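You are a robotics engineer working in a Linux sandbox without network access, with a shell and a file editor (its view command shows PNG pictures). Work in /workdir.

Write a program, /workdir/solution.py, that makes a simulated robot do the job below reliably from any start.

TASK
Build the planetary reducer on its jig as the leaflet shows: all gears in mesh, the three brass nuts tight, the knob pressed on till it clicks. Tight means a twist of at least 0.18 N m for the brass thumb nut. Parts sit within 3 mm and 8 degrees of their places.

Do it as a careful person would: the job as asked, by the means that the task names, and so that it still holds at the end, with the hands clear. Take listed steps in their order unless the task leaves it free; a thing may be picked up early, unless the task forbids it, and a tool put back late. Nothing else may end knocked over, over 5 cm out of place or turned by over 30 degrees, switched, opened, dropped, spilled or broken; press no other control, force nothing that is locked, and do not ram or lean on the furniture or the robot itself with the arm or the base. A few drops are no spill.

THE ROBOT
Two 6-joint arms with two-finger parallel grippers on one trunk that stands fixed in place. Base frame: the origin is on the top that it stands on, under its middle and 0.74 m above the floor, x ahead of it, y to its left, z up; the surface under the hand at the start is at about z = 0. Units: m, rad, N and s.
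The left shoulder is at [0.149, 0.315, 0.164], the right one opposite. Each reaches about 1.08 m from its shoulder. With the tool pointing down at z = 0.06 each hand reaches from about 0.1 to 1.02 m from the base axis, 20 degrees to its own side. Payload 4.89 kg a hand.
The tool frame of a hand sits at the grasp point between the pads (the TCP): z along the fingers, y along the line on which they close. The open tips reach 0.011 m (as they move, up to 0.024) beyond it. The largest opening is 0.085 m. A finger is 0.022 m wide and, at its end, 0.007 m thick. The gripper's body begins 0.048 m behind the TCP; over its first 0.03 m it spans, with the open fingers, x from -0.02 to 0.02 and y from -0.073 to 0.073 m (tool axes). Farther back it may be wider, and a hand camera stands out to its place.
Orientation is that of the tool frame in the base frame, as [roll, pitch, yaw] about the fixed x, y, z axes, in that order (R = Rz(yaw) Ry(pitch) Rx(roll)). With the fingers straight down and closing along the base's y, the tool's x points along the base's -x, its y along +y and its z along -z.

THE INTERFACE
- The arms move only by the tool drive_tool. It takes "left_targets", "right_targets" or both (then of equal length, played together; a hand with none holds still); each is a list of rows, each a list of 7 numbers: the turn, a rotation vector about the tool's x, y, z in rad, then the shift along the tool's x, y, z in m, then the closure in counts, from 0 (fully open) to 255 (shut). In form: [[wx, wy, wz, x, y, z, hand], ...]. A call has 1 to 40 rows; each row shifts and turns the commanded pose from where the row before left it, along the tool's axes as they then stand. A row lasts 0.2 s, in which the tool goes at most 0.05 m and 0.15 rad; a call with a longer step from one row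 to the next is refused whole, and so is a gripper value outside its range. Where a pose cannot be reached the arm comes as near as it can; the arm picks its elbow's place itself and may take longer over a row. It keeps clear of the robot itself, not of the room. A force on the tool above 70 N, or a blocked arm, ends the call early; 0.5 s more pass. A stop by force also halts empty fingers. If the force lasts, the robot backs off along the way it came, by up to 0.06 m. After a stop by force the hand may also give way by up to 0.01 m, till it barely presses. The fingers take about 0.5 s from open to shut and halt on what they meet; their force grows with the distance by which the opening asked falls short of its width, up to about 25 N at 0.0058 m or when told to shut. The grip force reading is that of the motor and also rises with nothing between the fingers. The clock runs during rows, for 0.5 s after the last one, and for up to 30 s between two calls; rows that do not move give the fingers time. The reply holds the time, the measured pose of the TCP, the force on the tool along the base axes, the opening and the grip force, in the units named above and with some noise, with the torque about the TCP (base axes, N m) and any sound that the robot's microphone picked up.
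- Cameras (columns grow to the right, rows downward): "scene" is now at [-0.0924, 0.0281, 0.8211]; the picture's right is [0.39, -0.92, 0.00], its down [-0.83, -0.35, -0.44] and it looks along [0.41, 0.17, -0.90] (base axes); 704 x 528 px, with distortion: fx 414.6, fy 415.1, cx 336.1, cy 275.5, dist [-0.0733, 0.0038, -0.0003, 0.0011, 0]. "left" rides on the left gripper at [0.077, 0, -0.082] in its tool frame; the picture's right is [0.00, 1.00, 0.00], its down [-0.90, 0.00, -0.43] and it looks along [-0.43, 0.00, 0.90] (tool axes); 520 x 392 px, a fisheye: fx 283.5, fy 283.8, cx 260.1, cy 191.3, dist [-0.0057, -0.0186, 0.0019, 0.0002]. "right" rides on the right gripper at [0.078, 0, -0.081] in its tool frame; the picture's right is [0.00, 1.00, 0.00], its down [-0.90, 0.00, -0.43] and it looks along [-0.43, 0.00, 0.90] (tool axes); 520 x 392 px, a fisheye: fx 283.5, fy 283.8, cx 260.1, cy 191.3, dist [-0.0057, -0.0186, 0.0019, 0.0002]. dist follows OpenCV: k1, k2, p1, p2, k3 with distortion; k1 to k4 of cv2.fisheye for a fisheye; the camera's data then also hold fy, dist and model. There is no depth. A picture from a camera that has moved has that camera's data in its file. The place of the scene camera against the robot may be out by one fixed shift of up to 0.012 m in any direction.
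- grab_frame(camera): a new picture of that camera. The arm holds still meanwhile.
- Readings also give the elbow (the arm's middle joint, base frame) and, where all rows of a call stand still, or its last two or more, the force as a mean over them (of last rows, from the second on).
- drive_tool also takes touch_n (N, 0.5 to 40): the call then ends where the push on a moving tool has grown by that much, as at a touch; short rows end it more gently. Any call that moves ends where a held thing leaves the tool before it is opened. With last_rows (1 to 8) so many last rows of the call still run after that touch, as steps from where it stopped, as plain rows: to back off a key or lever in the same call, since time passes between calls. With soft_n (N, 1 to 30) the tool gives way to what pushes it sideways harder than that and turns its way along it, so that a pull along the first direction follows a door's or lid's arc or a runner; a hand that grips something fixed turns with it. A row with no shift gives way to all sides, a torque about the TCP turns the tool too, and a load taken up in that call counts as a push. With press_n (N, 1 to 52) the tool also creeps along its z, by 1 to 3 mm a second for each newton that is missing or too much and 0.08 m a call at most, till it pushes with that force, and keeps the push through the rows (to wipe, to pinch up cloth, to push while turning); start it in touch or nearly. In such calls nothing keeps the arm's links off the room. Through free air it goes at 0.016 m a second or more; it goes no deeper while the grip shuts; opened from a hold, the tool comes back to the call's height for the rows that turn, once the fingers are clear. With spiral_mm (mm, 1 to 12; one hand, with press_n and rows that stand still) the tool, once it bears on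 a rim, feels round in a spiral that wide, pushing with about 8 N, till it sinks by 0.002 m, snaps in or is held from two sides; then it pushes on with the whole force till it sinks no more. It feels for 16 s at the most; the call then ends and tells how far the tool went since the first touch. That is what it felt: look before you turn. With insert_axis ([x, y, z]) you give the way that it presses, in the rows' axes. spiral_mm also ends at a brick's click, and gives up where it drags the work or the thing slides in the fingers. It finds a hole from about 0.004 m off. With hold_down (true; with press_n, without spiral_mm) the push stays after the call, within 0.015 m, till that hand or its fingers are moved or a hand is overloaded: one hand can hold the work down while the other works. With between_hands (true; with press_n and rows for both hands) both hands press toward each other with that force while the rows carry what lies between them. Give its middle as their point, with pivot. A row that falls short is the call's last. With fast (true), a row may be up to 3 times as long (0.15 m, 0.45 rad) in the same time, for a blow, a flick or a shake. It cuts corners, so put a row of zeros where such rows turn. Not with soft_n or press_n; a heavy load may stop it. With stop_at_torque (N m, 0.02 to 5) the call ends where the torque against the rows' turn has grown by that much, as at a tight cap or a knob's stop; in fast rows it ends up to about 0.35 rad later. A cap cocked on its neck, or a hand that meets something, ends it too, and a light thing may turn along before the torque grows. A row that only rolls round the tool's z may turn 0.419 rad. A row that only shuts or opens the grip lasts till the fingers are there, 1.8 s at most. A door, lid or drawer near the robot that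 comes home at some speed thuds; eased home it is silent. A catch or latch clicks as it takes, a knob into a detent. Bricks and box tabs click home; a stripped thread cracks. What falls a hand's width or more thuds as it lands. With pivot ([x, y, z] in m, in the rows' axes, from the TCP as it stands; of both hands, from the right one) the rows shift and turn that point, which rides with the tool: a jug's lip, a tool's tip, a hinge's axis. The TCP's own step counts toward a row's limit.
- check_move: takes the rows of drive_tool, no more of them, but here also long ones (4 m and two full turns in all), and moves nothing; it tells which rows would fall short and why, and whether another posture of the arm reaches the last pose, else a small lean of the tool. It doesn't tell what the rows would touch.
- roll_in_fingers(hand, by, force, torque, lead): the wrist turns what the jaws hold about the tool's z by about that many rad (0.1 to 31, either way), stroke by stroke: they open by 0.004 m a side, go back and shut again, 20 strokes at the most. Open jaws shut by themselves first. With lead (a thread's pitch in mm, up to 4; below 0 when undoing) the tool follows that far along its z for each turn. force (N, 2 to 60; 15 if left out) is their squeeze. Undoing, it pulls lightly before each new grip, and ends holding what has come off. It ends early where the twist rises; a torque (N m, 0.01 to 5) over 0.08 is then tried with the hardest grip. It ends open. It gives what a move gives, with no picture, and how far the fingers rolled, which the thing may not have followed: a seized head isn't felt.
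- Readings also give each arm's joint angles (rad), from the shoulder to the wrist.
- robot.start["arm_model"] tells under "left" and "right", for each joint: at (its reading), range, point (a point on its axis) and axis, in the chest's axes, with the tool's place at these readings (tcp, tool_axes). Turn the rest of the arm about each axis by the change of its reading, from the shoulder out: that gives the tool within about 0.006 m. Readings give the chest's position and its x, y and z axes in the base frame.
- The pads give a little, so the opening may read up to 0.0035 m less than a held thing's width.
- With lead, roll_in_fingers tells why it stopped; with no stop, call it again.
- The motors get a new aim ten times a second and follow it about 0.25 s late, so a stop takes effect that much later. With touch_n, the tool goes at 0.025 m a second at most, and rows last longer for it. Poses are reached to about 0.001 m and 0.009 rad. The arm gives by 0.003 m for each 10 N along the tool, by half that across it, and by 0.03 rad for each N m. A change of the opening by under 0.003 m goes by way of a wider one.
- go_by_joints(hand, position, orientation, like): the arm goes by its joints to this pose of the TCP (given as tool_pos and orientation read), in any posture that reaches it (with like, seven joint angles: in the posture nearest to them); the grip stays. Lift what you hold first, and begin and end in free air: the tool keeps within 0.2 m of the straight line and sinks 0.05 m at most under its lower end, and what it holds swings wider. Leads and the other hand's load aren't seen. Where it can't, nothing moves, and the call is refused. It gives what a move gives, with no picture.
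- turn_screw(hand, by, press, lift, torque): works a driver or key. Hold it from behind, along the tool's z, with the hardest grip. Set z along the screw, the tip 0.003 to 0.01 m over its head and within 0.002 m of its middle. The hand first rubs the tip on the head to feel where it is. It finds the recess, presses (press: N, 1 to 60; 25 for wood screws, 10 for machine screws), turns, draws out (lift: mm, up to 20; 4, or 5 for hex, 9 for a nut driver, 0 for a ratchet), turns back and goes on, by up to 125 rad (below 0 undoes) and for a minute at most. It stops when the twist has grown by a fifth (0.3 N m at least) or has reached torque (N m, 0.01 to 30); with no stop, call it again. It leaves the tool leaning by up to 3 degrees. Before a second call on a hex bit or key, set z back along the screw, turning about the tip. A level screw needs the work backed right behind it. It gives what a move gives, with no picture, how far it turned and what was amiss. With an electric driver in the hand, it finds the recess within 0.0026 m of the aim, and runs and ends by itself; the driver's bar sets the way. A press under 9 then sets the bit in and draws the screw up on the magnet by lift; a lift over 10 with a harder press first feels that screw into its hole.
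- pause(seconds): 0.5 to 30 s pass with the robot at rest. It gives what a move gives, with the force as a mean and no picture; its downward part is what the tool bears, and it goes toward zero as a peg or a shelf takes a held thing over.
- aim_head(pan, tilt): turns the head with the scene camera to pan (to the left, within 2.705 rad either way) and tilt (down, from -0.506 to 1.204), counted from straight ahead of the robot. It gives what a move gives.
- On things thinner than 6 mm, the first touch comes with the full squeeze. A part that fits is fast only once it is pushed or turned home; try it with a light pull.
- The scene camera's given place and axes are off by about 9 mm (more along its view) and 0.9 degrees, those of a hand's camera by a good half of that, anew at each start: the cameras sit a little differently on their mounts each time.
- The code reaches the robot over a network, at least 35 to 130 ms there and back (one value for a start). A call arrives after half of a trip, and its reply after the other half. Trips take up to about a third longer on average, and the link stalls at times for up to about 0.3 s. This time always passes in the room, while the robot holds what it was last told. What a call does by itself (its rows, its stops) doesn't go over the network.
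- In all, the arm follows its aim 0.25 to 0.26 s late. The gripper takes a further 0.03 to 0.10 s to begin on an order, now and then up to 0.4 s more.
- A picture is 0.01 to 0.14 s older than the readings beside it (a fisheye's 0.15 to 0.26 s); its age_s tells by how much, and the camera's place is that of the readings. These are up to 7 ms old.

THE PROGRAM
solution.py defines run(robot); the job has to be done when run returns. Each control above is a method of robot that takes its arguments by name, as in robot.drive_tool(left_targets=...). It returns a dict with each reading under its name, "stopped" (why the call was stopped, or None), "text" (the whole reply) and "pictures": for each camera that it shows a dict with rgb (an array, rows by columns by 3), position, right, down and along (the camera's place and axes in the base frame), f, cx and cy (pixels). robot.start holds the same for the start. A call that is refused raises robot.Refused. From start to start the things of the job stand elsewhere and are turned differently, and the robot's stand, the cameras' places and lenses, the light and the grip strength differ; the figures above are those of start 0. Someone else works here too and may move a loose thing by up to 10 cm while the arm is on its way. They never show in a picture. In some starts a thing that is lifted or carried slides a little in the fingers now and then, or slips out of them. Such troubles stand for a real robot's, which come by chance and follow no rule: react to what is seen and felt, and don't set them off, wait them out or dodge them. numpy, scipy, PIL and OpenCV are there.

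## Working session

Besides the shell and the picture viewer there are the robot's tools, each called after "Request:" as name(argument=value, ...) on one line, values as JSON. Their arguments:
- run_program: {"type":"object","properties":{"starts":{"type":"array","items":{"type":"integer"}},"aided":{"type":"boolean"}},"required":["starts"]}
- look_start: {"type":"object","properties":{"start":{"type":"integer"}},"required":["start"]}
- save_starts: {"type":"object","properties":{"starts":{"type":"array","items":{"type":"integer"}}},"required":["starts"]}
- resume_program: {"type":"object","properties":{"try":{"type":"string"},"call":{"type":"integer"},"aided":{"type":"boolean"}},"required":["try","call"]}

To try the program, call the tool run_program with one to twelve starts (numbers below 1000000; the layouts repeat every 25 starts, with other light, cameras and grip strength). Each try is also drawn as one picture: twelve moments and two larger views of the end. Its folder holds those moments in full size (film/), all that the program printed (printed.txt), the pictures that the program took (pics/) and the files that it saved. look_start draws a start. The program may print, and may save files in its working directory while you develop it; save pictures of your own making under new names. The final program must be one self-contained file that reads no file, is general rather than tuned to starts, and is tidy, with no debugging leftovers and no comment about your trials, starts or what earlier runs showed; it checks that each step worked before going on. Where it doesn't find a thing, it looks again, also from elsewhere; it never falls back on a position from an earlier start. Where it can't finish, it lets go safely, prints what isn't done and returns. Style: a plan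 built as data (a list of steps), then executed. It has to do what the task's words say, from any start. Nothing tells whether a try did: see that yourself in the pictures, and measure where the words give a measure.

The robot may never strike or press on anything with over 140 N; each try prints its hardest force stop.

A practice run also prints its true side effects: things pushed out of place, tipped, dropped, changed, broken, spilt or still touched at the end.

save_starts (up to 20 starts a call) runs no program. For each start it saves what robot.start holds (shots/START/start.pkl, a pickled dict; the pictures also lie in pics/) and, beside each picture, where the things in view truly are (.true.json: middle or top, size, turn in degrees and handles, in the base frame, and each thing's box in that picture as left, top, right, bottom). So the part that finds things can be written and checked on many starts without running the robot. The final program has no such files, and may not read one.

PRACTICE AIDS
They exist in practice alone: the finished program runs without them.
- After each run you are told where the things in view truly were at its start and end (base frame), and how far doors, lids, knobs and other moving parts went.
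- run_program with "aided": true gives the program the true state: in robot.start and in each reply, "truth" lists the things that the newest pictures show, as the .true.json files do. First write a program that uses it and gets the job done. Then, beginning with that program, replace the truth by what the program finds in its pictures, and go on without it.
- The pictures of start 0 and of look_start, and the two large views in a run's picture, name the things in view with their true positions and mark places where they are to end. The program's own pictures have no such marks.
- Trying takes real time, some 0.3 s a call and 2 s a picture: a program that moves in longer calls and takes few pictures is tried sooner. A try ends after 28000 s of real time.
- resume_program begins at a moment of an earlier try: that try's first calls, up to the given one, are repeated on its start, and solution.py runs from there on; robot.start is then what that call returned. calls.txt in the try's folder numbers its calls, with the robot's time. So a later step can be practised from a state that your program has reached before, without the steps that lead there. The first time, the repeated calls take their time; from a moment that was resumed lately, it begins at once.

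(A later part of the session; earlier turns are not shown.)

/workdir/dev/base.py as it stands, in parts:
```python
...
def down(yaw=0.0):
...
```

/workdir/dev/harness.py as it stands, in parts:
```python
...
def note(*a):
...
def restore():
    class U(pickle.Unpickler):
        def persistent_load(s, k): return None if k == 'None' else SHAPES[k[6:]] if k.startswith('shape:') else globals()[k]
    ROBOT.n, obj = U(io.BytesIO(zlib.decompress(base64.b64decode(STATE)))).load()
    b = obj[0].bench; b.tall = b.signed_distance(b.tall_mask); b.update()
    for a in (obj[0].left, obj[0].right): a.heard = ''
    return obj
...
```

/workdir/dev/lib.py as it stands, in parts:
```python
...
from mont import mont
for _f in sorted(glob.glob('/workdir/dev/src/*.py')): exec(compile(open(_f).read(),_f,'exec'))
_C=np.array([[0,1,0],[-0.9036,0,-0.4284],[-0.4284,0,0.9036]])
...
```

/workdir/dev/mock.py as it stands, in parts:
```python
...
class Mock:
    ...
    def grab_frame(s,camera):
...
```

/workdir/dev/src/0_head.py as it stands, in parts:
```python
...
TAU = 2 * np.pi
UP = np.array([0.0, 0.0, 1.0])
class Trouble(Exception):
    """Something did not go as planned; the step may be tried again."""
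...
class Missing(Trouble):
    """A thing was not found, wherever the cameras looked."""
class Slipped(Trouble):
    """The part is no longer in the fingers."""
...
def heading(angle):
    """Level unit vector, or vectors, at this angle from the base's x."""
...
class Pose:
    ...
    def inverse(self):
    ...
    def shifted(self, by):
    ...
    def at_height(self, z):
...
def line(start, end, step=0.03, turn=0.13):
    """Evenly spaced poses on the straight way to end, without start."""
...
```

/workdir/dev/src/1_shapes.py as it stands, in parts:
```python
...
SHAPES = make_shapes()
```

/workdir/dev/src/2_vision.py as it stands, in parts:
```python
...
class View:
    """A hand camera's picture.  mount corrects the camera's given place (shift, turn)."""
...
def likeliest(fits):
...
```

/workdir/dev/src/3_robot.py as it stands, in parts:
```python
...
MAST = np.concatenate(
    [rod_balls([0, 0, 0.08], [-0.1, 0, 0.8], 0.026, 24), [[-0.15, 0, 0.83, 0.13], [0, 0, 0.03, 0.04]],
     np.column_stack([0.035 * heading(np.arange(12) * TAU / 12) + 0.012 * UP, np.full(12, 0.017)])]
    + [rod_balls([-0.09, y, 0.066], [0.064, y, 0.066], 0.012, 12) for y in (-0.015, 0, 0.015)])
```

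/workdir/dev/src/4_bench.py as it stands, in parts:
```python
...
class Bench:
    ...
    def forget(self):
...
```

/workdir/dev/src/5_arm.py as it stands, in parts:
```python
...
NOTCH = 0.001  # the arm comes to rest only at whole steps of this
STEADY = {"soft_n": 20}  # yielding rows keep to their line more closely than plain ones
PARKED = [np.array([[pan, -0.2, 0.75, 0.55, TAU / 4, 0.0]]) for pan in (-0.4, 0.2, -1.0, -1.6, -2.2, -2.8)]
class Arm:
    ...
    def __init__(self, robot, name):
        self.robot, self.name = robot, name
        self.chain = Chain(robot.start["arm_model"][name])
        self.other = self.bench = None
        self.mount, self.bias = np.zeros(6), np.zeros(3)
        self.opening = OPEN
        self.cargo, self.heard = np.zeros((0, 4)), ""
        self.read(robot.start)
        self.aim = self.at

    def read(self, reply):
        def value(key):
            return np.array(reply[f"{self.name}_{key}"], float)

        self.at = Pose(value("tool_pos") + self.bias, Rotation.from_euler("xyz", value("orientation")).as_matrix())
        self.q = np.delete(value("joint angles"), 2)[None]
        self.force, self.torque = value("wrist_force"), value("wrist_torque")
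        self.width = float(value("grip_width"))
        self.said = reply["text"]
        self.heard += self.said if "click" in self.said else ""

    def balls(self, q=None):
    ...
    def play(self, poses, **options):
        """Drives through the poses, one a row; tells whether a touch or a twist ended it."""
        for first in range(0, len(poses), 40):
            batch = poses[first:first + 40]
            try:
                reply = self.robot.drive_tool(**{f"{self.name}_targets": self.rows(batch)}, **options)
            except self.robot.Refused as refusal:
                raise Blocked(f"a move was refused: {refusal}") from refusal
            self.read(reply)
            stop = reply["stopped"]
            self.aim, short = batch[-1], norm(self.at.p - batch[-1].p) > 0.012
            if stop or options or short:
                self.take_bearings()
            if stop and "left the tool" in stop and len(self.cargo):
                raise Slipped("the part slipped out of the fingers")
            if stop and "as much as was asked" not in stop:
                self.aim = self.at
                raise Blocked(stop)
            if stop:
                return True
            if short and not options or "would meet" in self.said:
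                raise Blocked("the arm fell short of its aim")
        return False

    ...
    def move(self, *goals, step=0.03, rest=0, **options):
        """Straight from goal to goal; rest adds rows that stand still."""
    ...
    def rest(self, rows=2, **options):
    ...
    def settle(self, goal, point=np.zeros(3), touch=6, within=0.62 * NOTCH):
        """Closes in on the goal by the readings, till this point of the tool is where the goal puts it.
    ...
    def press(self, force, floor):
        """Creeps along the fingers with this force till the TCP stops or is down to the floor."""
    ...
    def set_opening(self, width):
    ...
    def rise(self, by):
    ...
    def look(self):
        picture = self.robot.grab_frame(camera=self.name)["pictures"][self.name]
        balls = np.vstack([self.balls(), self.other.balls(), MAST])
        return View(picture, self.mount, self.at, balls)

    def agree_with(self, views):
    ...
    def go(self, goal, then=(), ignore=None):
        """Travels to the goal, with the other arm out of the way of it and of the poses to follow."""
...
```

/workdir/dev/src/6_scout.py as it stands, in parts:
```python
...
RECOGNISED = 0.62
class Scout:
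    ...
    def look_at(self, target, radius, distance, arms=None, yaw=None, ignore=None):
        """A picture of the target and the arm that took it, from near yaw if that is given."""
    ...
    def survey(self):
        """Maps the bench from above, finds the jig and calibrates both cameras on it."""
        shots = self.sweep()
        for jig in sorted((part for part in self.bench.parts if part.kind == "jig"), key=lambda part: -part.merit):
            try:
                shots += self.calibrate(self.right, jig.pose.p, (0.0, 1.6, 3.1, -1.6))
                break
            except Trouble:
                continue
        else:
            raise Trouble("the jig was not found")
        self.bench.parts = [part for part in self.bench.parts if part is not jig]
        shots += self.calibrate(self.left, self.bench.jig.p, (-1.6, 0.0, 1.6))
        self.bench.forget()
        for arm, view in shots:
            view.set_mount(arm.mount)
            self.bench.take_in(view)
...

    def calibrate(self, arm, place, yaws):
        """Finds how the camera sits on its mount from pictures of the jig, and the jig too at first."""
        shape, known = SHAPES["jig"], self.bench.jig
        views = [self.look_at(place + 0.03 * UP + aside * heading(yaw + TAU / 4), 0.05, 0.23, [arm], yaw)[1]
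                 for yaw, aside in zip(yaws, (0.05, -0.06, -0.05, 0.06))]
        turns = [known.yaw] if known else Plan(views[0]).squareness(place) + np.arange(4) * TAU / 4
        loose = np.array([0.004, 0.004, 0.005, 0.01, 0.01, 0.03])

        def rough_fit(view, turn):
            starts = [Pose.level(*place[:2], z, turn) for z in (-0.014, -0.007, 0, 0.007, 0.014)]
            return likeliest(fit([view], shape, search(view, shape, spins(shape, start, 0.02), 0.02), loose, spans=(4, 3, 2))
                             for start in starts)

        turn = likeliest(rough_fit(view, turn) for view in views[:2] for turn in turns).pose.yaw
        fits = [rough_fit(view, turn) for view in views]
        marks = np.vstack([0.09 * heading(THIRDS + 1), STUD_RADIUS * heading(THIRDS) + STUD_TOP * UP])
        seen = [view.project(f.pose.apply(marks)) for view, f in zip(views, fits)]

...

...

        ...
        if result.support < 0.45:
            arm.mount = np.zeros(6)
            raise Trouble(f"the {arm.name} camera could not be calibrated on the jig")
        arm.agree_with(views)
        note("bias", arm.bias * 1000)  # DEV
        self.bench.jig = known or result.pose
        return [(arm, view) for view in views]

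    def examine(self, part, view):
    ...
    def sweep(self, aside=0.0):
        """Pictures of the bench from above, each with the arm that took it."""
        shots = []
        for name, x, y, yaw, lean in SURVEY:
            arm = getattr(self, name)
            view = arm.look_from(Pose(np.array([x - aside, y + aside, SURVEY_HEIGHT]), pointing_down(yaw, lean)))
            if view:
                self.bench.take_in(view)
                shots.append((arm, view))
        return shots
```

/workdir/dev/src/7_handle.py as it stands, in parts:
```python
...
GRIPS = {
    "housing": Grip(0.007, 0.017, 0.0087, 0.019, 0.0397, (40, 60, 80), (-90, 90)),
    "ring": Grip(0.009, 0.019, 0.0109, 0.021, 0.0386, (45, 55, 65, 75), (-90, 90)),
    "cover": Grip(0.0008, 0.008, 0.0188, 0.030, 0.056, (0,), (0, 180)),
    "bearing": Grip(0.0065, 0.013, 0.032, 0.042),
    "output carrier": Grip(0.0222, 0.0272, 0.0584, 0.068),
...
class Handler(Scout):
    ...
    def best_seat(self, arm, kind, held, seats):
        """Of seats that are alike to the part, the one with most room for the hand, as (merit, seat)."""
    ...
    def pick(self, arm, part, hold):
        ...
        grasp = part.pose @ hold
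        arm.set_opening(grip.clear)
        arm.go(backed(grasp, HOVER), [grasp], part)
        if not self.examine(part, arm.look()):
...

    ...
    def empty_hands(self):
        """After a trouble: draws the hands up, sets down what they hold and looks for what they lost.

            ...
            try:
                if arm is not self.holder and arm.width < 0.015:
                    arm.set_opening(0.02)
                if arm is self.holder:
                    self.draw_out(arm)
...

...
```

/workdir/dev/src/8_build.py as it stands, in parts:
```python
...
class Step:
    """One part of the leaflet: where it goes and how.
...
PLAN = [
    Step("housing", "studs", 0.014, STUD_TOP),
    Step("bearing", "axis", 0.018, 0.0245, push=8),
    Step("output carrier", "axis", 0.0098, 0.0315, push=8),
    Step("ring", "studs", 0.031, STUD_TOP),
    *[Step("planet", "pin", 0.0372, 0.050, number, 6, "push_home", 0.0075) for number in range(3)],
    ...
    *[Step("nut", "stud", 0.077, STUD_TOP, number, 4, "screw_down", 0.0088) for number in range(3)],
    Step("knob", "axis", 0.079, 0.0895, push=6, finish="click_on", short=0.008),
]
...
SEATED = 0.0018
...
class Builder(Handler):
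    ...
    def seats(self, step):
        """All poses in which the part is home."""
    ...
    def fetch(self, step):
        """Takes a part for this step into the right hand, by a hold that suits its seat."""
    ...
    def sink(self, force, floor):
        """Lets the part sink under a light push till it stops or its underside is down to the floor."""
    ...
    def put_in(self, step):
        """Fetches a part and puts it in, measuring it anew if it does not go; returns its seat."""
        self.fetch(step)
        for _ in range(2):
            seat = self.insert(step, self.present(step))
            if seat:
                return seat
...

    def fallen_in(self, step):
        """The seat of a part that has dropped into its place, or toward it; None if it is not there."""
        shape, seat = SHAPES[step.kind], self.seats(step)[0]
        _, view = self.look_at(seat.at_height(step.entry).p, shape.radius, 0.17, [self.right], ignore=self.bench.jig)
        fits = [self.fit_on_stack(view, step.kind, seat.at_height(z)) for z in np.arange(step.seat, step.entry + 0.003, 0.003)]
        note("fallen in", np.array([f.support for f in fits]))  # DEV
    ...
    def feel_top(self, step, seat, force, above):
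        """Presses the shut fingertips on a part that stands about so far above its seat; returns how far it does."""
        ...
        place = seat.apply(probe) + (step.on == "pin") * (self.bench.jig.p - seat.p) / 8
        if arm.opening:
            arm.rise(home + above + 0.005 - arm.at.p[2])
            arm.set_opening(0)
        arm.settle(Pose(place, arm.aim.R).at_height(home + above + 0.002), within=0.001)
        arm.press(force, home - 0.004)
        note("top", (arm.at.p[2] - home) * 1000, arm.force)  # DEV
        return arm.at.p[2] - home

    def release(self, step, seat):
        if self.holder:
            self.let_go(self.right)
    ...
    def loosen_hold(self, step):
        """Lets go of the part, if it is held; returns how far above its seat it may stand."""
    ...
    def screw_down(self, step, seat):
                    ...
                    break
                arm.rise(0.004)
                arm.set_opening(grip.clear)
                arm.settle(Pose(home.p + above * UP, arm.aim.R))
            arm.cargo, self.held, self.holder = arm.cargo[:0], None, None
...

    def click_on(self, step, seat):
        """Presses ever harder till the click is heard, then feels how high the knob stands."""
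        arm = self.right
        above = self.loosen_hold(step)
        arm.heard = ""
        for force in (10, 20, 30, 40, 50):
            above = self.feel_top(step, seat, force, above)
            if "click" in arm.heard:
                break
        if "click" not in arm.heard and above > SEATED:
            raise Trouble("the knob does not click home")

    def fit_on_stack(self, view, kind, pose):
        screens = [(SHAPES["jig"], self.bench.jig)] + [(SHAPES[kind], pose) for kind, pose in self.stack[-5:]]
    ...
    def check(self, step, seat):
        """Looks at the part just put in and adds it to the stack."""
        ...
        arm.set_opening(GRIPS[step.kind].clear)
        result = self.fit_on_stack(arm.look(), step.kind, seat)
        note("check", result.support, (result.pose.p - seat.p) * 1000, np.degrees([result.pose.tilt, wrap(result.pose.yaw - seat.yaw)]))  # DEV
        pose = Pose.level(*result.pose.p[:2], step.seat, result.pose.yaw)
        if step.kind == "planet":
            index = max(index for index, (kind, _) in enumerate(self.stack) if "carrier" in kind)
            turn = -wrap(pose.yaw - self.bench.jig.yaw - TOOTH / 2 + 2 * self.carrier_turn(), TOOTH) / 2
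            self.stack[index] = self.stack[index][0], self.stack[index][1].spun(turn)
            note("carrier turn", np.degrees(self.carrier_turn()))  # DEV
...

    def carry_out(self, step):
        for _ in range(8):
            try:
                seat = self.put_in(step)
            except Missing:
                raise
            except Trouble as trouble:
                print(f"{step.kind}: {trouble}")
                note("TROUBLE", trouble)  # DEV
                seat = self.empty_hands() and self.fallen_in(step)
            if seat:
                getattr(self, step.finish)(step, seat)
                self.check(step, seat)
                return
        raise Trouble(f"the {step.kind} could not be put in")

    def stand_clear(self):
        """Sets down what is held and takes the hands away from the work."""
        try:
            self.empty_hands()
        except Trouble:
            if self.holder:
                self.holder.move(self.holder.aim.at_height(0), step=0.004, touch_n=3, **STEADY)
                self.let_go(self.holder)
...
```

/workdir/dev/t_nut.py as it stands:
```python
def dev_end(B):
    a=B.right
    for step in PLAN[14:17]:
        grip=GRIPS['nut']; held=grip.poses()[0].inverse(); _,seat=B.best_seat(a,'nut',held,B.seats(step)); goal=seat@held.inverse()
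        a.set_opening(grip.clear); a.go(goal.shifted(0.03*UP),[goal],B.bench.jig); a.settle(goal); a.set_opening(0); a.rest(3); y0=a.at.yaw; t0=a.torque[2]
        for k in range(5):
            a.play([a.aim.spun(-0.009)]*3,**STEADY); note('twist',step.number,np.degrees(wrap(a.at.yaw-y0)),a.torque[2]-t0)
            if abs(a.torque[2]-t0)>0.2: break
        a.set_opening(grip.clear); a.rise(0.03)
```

```bash
cd /workdir && dev/lg 026 'STEP 14' 90 230 | sed -n '8,90p'
```

```text
423 t861.3 {9 t6 S} p[189.8 103.1 41.4] o[0.1 -120.1] F[-0.2 -0.3 0.9] T[-0.01 0.02 0.0] w0.04 
424 t862.9 {5 t4 S} p[190.4 102.9 27.3] o[0.1 -120.1] F[0.5 0.0 0.5] T[0.01 -0.04 -0.04] w0.04 
425 t863.8 {1} p[190.4 102.9 27.5] o[0.1 -120.1] F[-0.03 -0.15 0.43] T[0.02 0.03 -0.01] w0.0298 
 # grip knob 0.03 [-0.32 0.18 27.5 ] [ 0. 0. 27.59]
426 t865.6 {6 S} p[190.7 102.8 72.6] o[0.1 -120.1] F[-0.4 0.4 -0.9] T[-0.02 0.01 0.0] w0.0298 
427 t866.6 {2} p[190.8 102.8 72.5] o[0.1 -120.1] F[0.1 -0.01 -0.31] T[0.03 0.01 0.01] w0.0298 
 # in hand 0.97 0.98 True [-0.0341 0.5128 0.1427] [ 0.0316 0.0226 -0.0302]
429 t870.4 {14} p[293.5 179.6 138.0] o[0.4 -120.2] F[-0.08 -0.02 -0.63] T[0.0 -0.04 -0.05] w0.0298 
 # in hand 0.99 0.99 True [0.0748 0.048 0.1229] [0.0082 0.0064 0.0115]
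431 t872.5 {6 t6 S} p[293.7 179.5 118.8] o[0.4 -120.2] F[0.3 0.5 0.3] T[-0.01 -0.04 0.01] w0.0298 
 # aimed [ 0.08 -0.17 12.03] -0.17
432 t875.5 {12 P3} p[293.7 179.9 107.8] o[0.4 -120.2] F[-0.05 -0.15 0.48] T[-0.03 0.0 0.01] w0.0298 
433 t876.6 {3 P3} p[293.8 179.8 106.5] o[0.3 -120.2] F[-0.36 -0.19 2.11] T[-0.08 0.04 0.0] w0.0298 heard: snap
434 t877.8 {3 P3} p[293.8 179.8 106.5] o[0.4 -120.2] F[-0.32 -0.62 2.43] T[-0.05 0.04 0.0] w0.0298 
 # pressed 78.74 [-0.3 -1.2 2.6]
 # in [ 0.1279 0.1582 -0.2642] -0.17
435 t879.0 {3 P8} p[293.9 179.9 106.4] o[0.4 -120.2] F[-0.85 -1.22 6.49] T[-0.08 0.07 0.0] w0.0298 
 # pressed 78.64 [-1. -2.1 7.1]
 # held press 8 78.64 False
436 t880.1 {3 P11} p[294.0 180.2 106.4] o[0.4 -120.2] F[-1.67 -2.19 10.93] T[-0.05 0.1 0.02] w0.0298 
 # pressed 78.63 [-1.7 -1. 10.9]
 # held press 11 78.63 False
437 t881.3 {3 P14} p[294.1 180.3 106.4] o[0.5 -120.2] F[-1.7 -2.8 12.94] T[-0.1 0.04 0.01] w0.0298 
 # pressed 78.64 [-1.1 -2.7 14.7]
 # held press 14 78.64 False
438 t882.5 {3 P18} p[293.8 180.5 106.3] o[0.5 -120.2] F[-2.43 -3.35 17.58] T[-0.11 0.04 -0.02] w0.0298 
 # pressed 78.54 [-3.6 -3.4 17.6]
 # held press 18 78.54 False
439 t883.6 {3 P22} p[293.8 180.4 106.3] o[0.7 -120.1] F[-3.15 -3.4 21.12] T[-0.01 0.1 0.04] w0.0298 
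 # pressed 78.54 [-2.9 -3.1 21.8]
 # held press 22 78.54 False
 # in hand 0.97 0.97 True [-0.36 -0.2754 0.0576] [-0.0166 0.111 -0.0113]
 # height 78.49
441 t885.4 {1} p[293.8 180.3 106.2] o[0.7 -120.1] F[-0.05 -0.26 0.26] T[-0.03 -0.02 -0.01] w0.0404 
442 t886.5 {3 S} p[293.9 180.1 123.2] o[0.3 -120.1] F[-0.2 0.1 0.9] T[0.0 -0.01 0.01] w0.0404 
443 t887.5 {1} p[293.9 180.1 123.2] o[0.3 -120.1] F[0.06 0.14 -0.18] T[0.0 0.01 0.0] w0.0 
444 t888.5 {2 t6 S} p[293.8 180.3 120.8] o[0.3 -120.1] F[-0.6 0.5 0.4] T[0.02 0.02 -0.02] w0.0 
445 t889.8 {4 P3} p[293.9 180.2 119.8] o[0.3 -120.1] F[-0.36 -0.78 2.65] T[-0.04 0.05 -0.01] w0.0 
446 t891.2 {4 P3} p[293.9 180.2 119.8] o[0.3 -120.1] F[-0.34 -0.98 3.15] T[-0.03 0.06 0.0] w0.0 
 # top 0.81 [-1.6 -1.6 6.1]
 # tip press 3 0.81 False
447 t892.0 {1 S} p[293.9 180.1 121.6] o[0.3 -120.1] F[-0.1 -0.1 0.4] T[-0.03 0.0 0.02] w0.0 
448 t893.0 {2 t6 S} p[293.8 180.1 121.7] o[0.3 -120.1] F[0.07 0.05 -0.11] T[0.02 0.0 0.02] w0.0 
449 t894.1 {3 P10} p[293.9 180.1 119.8] o[0.2 -120.1] F[-1.03 -1.6 8.57] T[-0.14 0.08 -0.03] w0.0 
450 t895.3 {3 P10} p[293.9 180.2 119.8] o[0.2 -120.1] F[-1.24 -2.45 10.47] T[-0.14 0.1 0.0] w0.0 
 # top 0.81 [-0.7 -2.4 11.8]
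 # tip press 10 0.81 False
451 t896.0 {1 S} p[293.9 180.1 119.9] o[0.3 -120.1] F[-0.3 0.3 2.5] T[-0.03 0.05 -0.01] w0.0 
452 t897.0 {2 t6 S} p[294.0 180.1 120.6] o[0.3 -120.1] F[-0.1 0.8 1.1] T[0.01 0.01 -0.01] w0.0 
453 t898.0 {2 t6 S} p[292.9 180.2 121.9] o[0.3 -120.1] F[-0.6 -0.8 0.1] T[-0.01 0.02 0.0] w0.0 
454 t899.1 {3 P20} p[293.0 180.4 119.8] o[0.2 -120.1] F[-2.26 -3.32 14.77] T[-0.21 0.13 0.01] w0.0 
455 t900.3 {3 P20} p[293.0 180.4 119.8] o[0.2 -120.1] F[-2.78 -4.09 20.24] T[-0.19 0.13 0.0] w0.0 
 # top 0.81 [-2.9 -4.3 19.8]
 # tip press 20 0.81 False
456 t901.0 {1 S} p[293.0 180.4 119.8] o[0.2 -120.1] F[-1.5 -2.0 11.7] T[-0.12 0.08 0.03] w0.0 
457 t902.0 {2 t6 S} p[293.0 180.4 119.9] o[0.2 -120.1] F[-1.2 -1.2 5.9] T[-0.08 0.05 -0.02] w0.0 
458 t903.0 {2 t6 S} p[293.0 180.3 119.9] o[0.3 -120.1] F[-0.4 -0.7 2.7] T[-0.06 0.02 0.01] w0.0 
459 t903.9 {2 t6 S} p[293.0 180.3 120.9] o[0.3 -120.1] F[-0.2 0.1 0.2] T[0.04 -0.01 -0.02] w0.0 
460 t905.1 {3 P30} p[292.8 180.7 119.6] o[0.2 -120.1] F[-2.65 -4.65 19.87] T[-0.32 0.22 0.02] w0.0 
461 t906.2 {3 P30} p[292.8 180.8 119.6] o[0.2 -120.1] F[-4.31 -7.04 29.96] T[-0.3 0.25 0.02] w0.0 
 # top 0.61 [-4.6 -7.6 30.4]
 # tip press 30 0.61 False
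462 t907.0 {1 S} p[292.7 180.7 119.6] o[0.2 -120.1] F[-3.3 -5.2 22.8] T[-0.21 0.12 0.01] w0.0 
463 t908.0 {2 t6 S} p[292.9 180.7 119.6] o[0.1 -120.1] F[-4.8 -4.5 18.5] T[-0.18 0.21 0.05] w0.0 
464 t908.9 {2 t6 S} p[293.2 180.6 119.7] o[0.0 -120.1] F[-6.9 -4.6 13.3] T[-0.22 0.24 -0.01] w0.0 
465 t909.9 {2 t6 S} p[293.6 180.5 120.0] o[0.1 -120.1] F[-5.2 -2.1 9.9] T[-0.16 0.23 0.01] w0.0 
466 t911.0 {3 P40} p[293.5 180.9 119.7] o[0.1 -120.1] F[-7.19 -7.2 30.1] T[-0.37 0.33 -0.02] w0.0 
 # top 0.71 [-7.6 -9.5 36.9]
 # tip press 40 0.71 False
467 t911.8 {1 S} p[293.5 180.9 119.8] o[0.1 -120.1] F[-7.5 -7.9 29.2] T[-0.29 0.23 0.03] w0.0 
468 t912.8 {2 t6 S} p[293.5 180.1 119.8] o[0.5 -120.1] F[-5.4 -0.5 21.8] T[-0.1 0.17 0.0] w0.0 
469 t913.7 {2 t6 S} p[293.6 180.2 119.9] o[0.4 -120.1] F[-4.4 -1.3 17.3] T[-0.08 0.16 -0.02] w0.0 
470 t914.7 {2 t6 S} p[293.6 180.2 119.9] o[0.3 -120.1] F[-3.8 -0.1 14.1] T[-0.07 0.16 0.0] w0.0 
471 t915.8 {3 P50} p[293.6 180.5 119.7] o[0.3 -120.1] F[-7.46 -5.15 36.1] T[-0.38 0.33 0.0] w0.0 
 # top 0.71 [-8.6 -6.8 47.1]
 # tip press 50 0.71 False
472 t916.6 {1 S} p[293.6 180.4 119.7] o[0.3 -120.1] F[-7.2 -5.6 37.8] T[-0.26 0.26 0.01] w0.0 
473 t917.6 {2 t6 S} p[293.5 180.0 119.8] o[0.6 -120.1] F[-2.9 1.2 24.7] T[-0.09 0.12 0.01] w0.0 
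474 t918.5 {2 t6 S} p[293.4 180.0 119.9] o[0.6 -120.1] F[-2.2 1.3 19.8] T[-0.05 0.14 0.03] w0.0 
475 t919.5 {2 t6 S} p[293.5 179.8 119.9] o[0.7 -120.1] F[-2.1 1.9 15.1] T[0.0 0.08 -0.03] w0.0 
476 t920.9 {4 P3} p[293.5 178.7 120.1] o[0.5 -120.1] F[-0.46 1.81 4.77] T[0.08 -0.05 0.02] w0.0 
 # top 1.11 [0.1 2.3 3.5]
 # tip press 3 1.11 False
```

```bash
cd /workdir && for f in runs/02[3-6]*/log.txt; do awk -v f=$(basename $(dirname $f)) '/# STEP/{s=$3" "$4" "$5} /heard/{match($0,/heard[^\/]*/); print f, s, $1, substr($0,RSTART,RLENGTH)}' $f; done | head -60; sed -n '/^477/,$p' runs/026_start1/log.txt | cut -c1-200
```

```text
026_start1 14 knob  433 heard: snap
477 t922.4  {right: 5 soft_n: 20} p[293.6 178.0 152.9] o[-179.7 0.3 -120.1] F[0.4 0.4 -0.1] T[0.04 -0.01 -0.02] w0.0 
478 t923.6  {right: 1} p[293.7 178.0 152.8] o[-179.7 0.3 -120.1] F[-0.12 0.13 0.04] T[0.02 0.0 0.04] w0.0401 
479 pic right
   # check 1. [ 0.3316  0.2291 -0.0002] [0.0246 0.0015]
480 t930.8  {right: 33} p[312.7 -383.6 669.1] o[-179.9 0.0 157.0] F[-0.27 -0.11 0.2] T[-0.01 -0.02 -0.02] w0.0401 
481 t933.4  {left: 10} p[315.2 381.1 674.8] o[179.8 0.0 -156.8] F[0.0 0.49 -0.14] T[0.0 -0.01 -0.02] w0.021 
```

View /workdir/runs/026_start1/film.png

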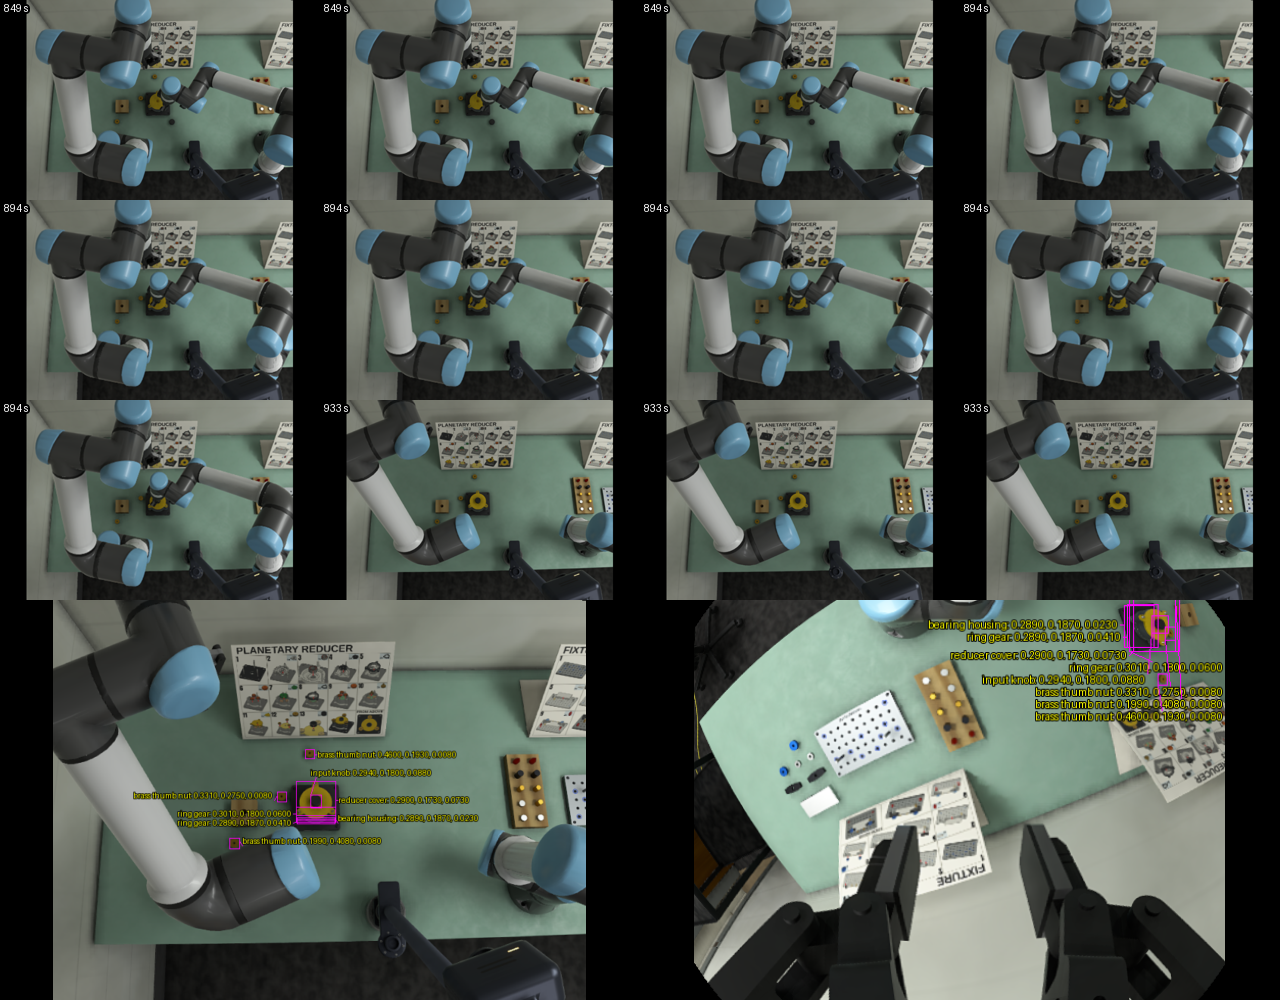

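```bash
cd /workdir && python3 - <<'E'
def sub(p,a,b):
    s=open('dev/src/'+p).read(); assert s.count(a)==1,(p,a,s.count(a)); open('dev/src/'+p,'w').write(s.replace(a,b))
sub('5_arm.py','''        self.cargo, self.heard = np.zeros((0, 4)), ""
''','''        self.cargo, self.clicked = np.zeros((0, 4)), False
''')
sub('5_arm.py','''        self.said = reply["text"]
        self.heard += self.said if "click" in self.said else ""
''','''        self.listen(reply)

    def listen(self, reply):
        self.said = reply["text"]
        sounds = self.said.partition("heard")[2].partition("\\n")[0]
        self.clicked |= "snap" in sounds or "click" in sounds
''')
sub('5_arm.py','''        for first in range(0, len(poses), 40):
            batch = poses[first:first + 40]
''','''        while poses:
            batch, poses = poses[:40], poses[40:]
''')
sub('5_arm.py','''            if stop and "left the tool" in stop and len(self.cargo):
                raise Slipped("the part slipped out of the fingers")
''','''            if stop and "left the tool" in stop and len(self.cargo):
                raise Slipped("the part slipped out of the fingers")
            if stop and "left the tool" in stop and options:  # bare fingertips came off what they pressed on
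                poses = line(self.aim, batch[-1], 0.004) + poses
                continue
''')
sub('5_arm.py','''        picture = self.robot.grab_frame(camera=self.name)["pictures"][self.name]
        balls = np.vstack([self.balls(), self.other.balls(), MAST])
        return View(picture, self.mount, self.at, balls)
''','''        reply = self.robot.grab_frame(camera=self.name)
        self.listen(reply)
        balls = np.vstack([self.balls(), self.other.balls(), MAST])
        return View(reply["pictures"][self.name], self.mount, self.at, balls)
''')
sub('6_scout.py','''        shots = self.sweep()
        for jig in sorted((part for part in self.bench.parts if part.kind == "jig"), key=lambda part: -part.merit):
            try:
                shots += self.calibrate(self.right, jig.pose.p, (0.0, 1.6, 3.1, -1.6))
                break
            except Trouble:
                continue
        else:
            raise Trouble("the jig was not found")
        self.bench.parts = [part for part in self.bench.parts if part is not jig]
        shots += self.calibrate(self.left, self.bench.jig.p, (-1.6, 0.0, 1.6))
        self.bench.forget()
''','''        shots = []
        for aside in (0.0, 0.04, -0.04):
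            shots += self.sweep(aside)
            jigs = sorted((part for part in self.bench.parts if part.kind == "jig"), key=lambda part: -part.merit)
            self.bench.parts = [part for part in self.bench.parts if part not in jigs]
            for jig in jigs[:3]:
                if self.bench.jig is None:
                    shots += self.calibrate(self.right, jig.pose.p, np.array([0.0, 1.6, 3.1, -1.6]) + 10 * aside)
            if self.bench.jig is not None:
                break
        else:
            raise Missing("the jig was not found")
        for turn in (0.0, 0.5, -0.5):
            views = self.calibrate(self.left, self.bench.jig.p, np.array([-1.6, 0.0, 1.6]) + turn)
            if views:
                break
        shots += views
        self.bench.forget()
''')
sub('6_scout.py','''    def calibrate(self, arm, place, yaws):
        """Finds how the camera sits on its mount from pictures of the jig, and the jig too at first."""
        shape, known = SHAPES["jig"], self.bench.jig
        views = [self.look_at(place + 0.03 * UP + aside * heading(yaw + TAU / 4), 0.05, 0.23, [arm], yaw)[1]
                 for yaw, aside in zip(yaws, (0.05, -0.06, -0.05, 0.06))]
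        turns''','''    def calibrate(self, arm, place, yaws):
        """Takes pictures of the jig and calibrates on them; returns them with the arm, or nothing if it fails."""
        try:
            views = [self.look_at(place + 0.03 * UP + aside * heading(yaw + TAU / 4), 0.05, 0.23, [arm], yaw)[1]
                     for yaw, aside in zip(yaws, (0.05, -0.06, -0.05, 0.06))]
            self.fit_mount(arm, place, views)
        except Trouble as trouble:
            print(f"{arm.name} camera: {trouble}")
            arm.mount = np.zeros(6)
            return []
        return [(arm, view) for view in views]

    def fit_mount(self, arm, place, views):
        """Finds how the camera sits on its mount from pictures of the jig, and the jig too at first."""
        shape, known = SHAPES["jig"], self.bench.jig
        turns''')
sub('6_scout.py','''            arm.mount = np.zeros(6)
            raise Trouble(f"the {arm.name} camera could not be calibrated on the jig")
''','''            raise Trouble("the pictures do not bear out the jig's outline")
''')
sub('6_scout.py','''        self.bench.jig = known or result.pose
        return [(arm, view) for view in views]
''','''        self.bench.jig = known or result.pose
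''')
sub('8_build.py','''Step("knob", "axis", 0.079, 0.0895, push=6, finish="click_on", short=0.008)''','''Step("knob", "axis", 0.0792, 0.0895, push=6, finish="click_on", short=0.006)''')
s=open('dev/src/8_build.py').read()
a=s.index('    def click_on('); b=s.index('    def fit_on_stack(')
s=s[:a]+'''    def click_on(self, step, seat):
        """Presses ever harder till the click is heard, and feels whether the knob is then all the way down."""
        arm = self.right
        if self.holder:
            self.sink(10, step.seat - 0.003)
        above = self.loosen_hold(step)
        for force in (5, 20, 40):
            above = self.feel_top(step, seat, force, above)
            if arm.clicked and abs(above) < SEATED:
                return
        raise Trouble("the knob does not click home")

'''+s[b:]
open('dev/src/8_build.py','w').write(s)
sub('8_build.py','''        self.fetch(step)
        for _ in range(2):
''','''        self.fetch(step)
        self.right.clicked = False
        for _ in range(2):
''')
sub('8_build.py','''        if arm.opening:
            arm.rise(home + above + 0.005 - arm.at.p[2])
            arm.set_opening(0)
''','''        if arm.opening:
            arm.rise(home + above + 0.005 - arm.at.p[2])
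            arm.set_opening(0)
''')
sub('8_build.py','''        arm.press(force, home - 0.004)
        note("top", (arm.at.p[2] - home) * 1000, arm.force)  # DEV
        return arm.at.p[2] - home
''','''        arm.press(force, home - 0.004)
        above = arm.at.p[2] - home
        note("top", above * 1000, arm.force)  # DEV
        arm.rise(0.002 + GIVE * force)
        return above
''')
sub('8_build.py','''                arm.rise(0.004)
                arm.set_opening(grip.clear)
''','''                arm.set_opening(grip.clear)
''')
sub('5_arm.py','''STEADY =''','''GIVE = 0.0003  # m for each N along the tool
STEADY =''')
sub('8_build.py','''        result = self.fit_on_stack(arm.look(), step.kind, seat)
''','''        result = self.fit_on_stack(arm.look(), step.kind, seat)
        if result.support < RECOGNISED:
            note("weak check", result.support)  # DEV
            result = likeliest([result, self.fit_on_stack(self.look_at_seat(step, arm.aim.yaw), step.kind, seat)])
        if result.support < RECOGNISED - 0.1:
            raise Trouble(f"the {step.kind} is not seen in its place")
''')
sub('8_build.py','''    def fallen_in(self, step):
        """The seat of a part that has dropped into its place, or toward it; None if it is not there."""
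        shape, seat = SHAPES[step.kind], self.seats(step)[0]
        _, view = self.look_at(seat.at_height(step.entry).p, shape.radius, 0.17, [self.right], ignore=self.bench.jig)
''','''    def look_at_seat(self, step, yaw=None):
        target = self.seats(step)[0].at_height(step.entry).p
        return self.look_at(target, SHAPES[step.kind].radius, 0.17, [self.right], yaw, self.bench.jig)[1]

    def fallen_in(self, step):
        """The seat of a part that has dropped into its place, or toward it; None if it is not there."""
        shape, seat, view = SHAPES[step.kind], self.seats(step)[0], self.look_at_seat(step)
''')
s=open('dev/src/8_build.py').read()
a=s.index('    def carry_out('); b=s.index('    def stand_clear(')
s=s[:a]+'''    def carry_out(self, step):
        """Does one step, and after a trouble takes it up again from what is then seen."""
        on_jig = troubled = False
        for _ in range(10):
            try:
                if troubled:
                    on_jig |= self.empty_hands()
                seat = on_jig and self.fallen_in(step)
                on_jig = bool(seat)
                seat = seat or self.put_in(step)
                on_jig = True
                getattr(self, step.finish)(step, seat)
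                self.check(step, seat)
                return
            except Missing:
                raise
            except Trouble as trouble:
                print(f"{step.kind}: {trouble}")
                note("TROUBLE", trouble)  # DEV
                troubled = True
        raise Trouble(f"the {step.kind} could not be put in")

'''+s[b:]
open('dev/src/8_build.py','w').write(s)
sub('7_handle.py','''                if arm is not self.holder and arm.width < 0.015:
                    arm.set_opening(0.02)
''','''                if arm is not self.holder and arm.opening == 0:
                    arm.set_opening(arm.width + 0.01)
''')
s=open('dev/harness.py').read()
s=s.replace("4500","7500").replace("a.heard = ''","a.clicked = False")
open('dev/harness.py','w').write(s)
E
cat >> dev/t_nut.py <<'E'
    step=PLAN[17]; grip=GRIPS['knob']; held=grip.poses()[0].inverse(); _,seat=B.best_seat(a,'knob',held,B.seats(step)); goal=seat@held.inverse()
    if int(B.bench.jig.p[0]*1000)%2==0:
        a.set_opening(grip.clear); a.go(goal.shifted(0.03*UP),[goal],B.bench.jig); a.settle(goal); a.set_opening(0); a.rest(3)
        t=a.move(a.aim.shifted(0.004*UP),step=0.0005,touch_n=3); note('pull',t,(a.at.p[2]-goal.p[2])*1000,a.force)
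        a.set_opening(grip.clear); a.rise(0.03)
E
dev/build.sh t_nut.py
```

```text
1940 ../solution.py
```

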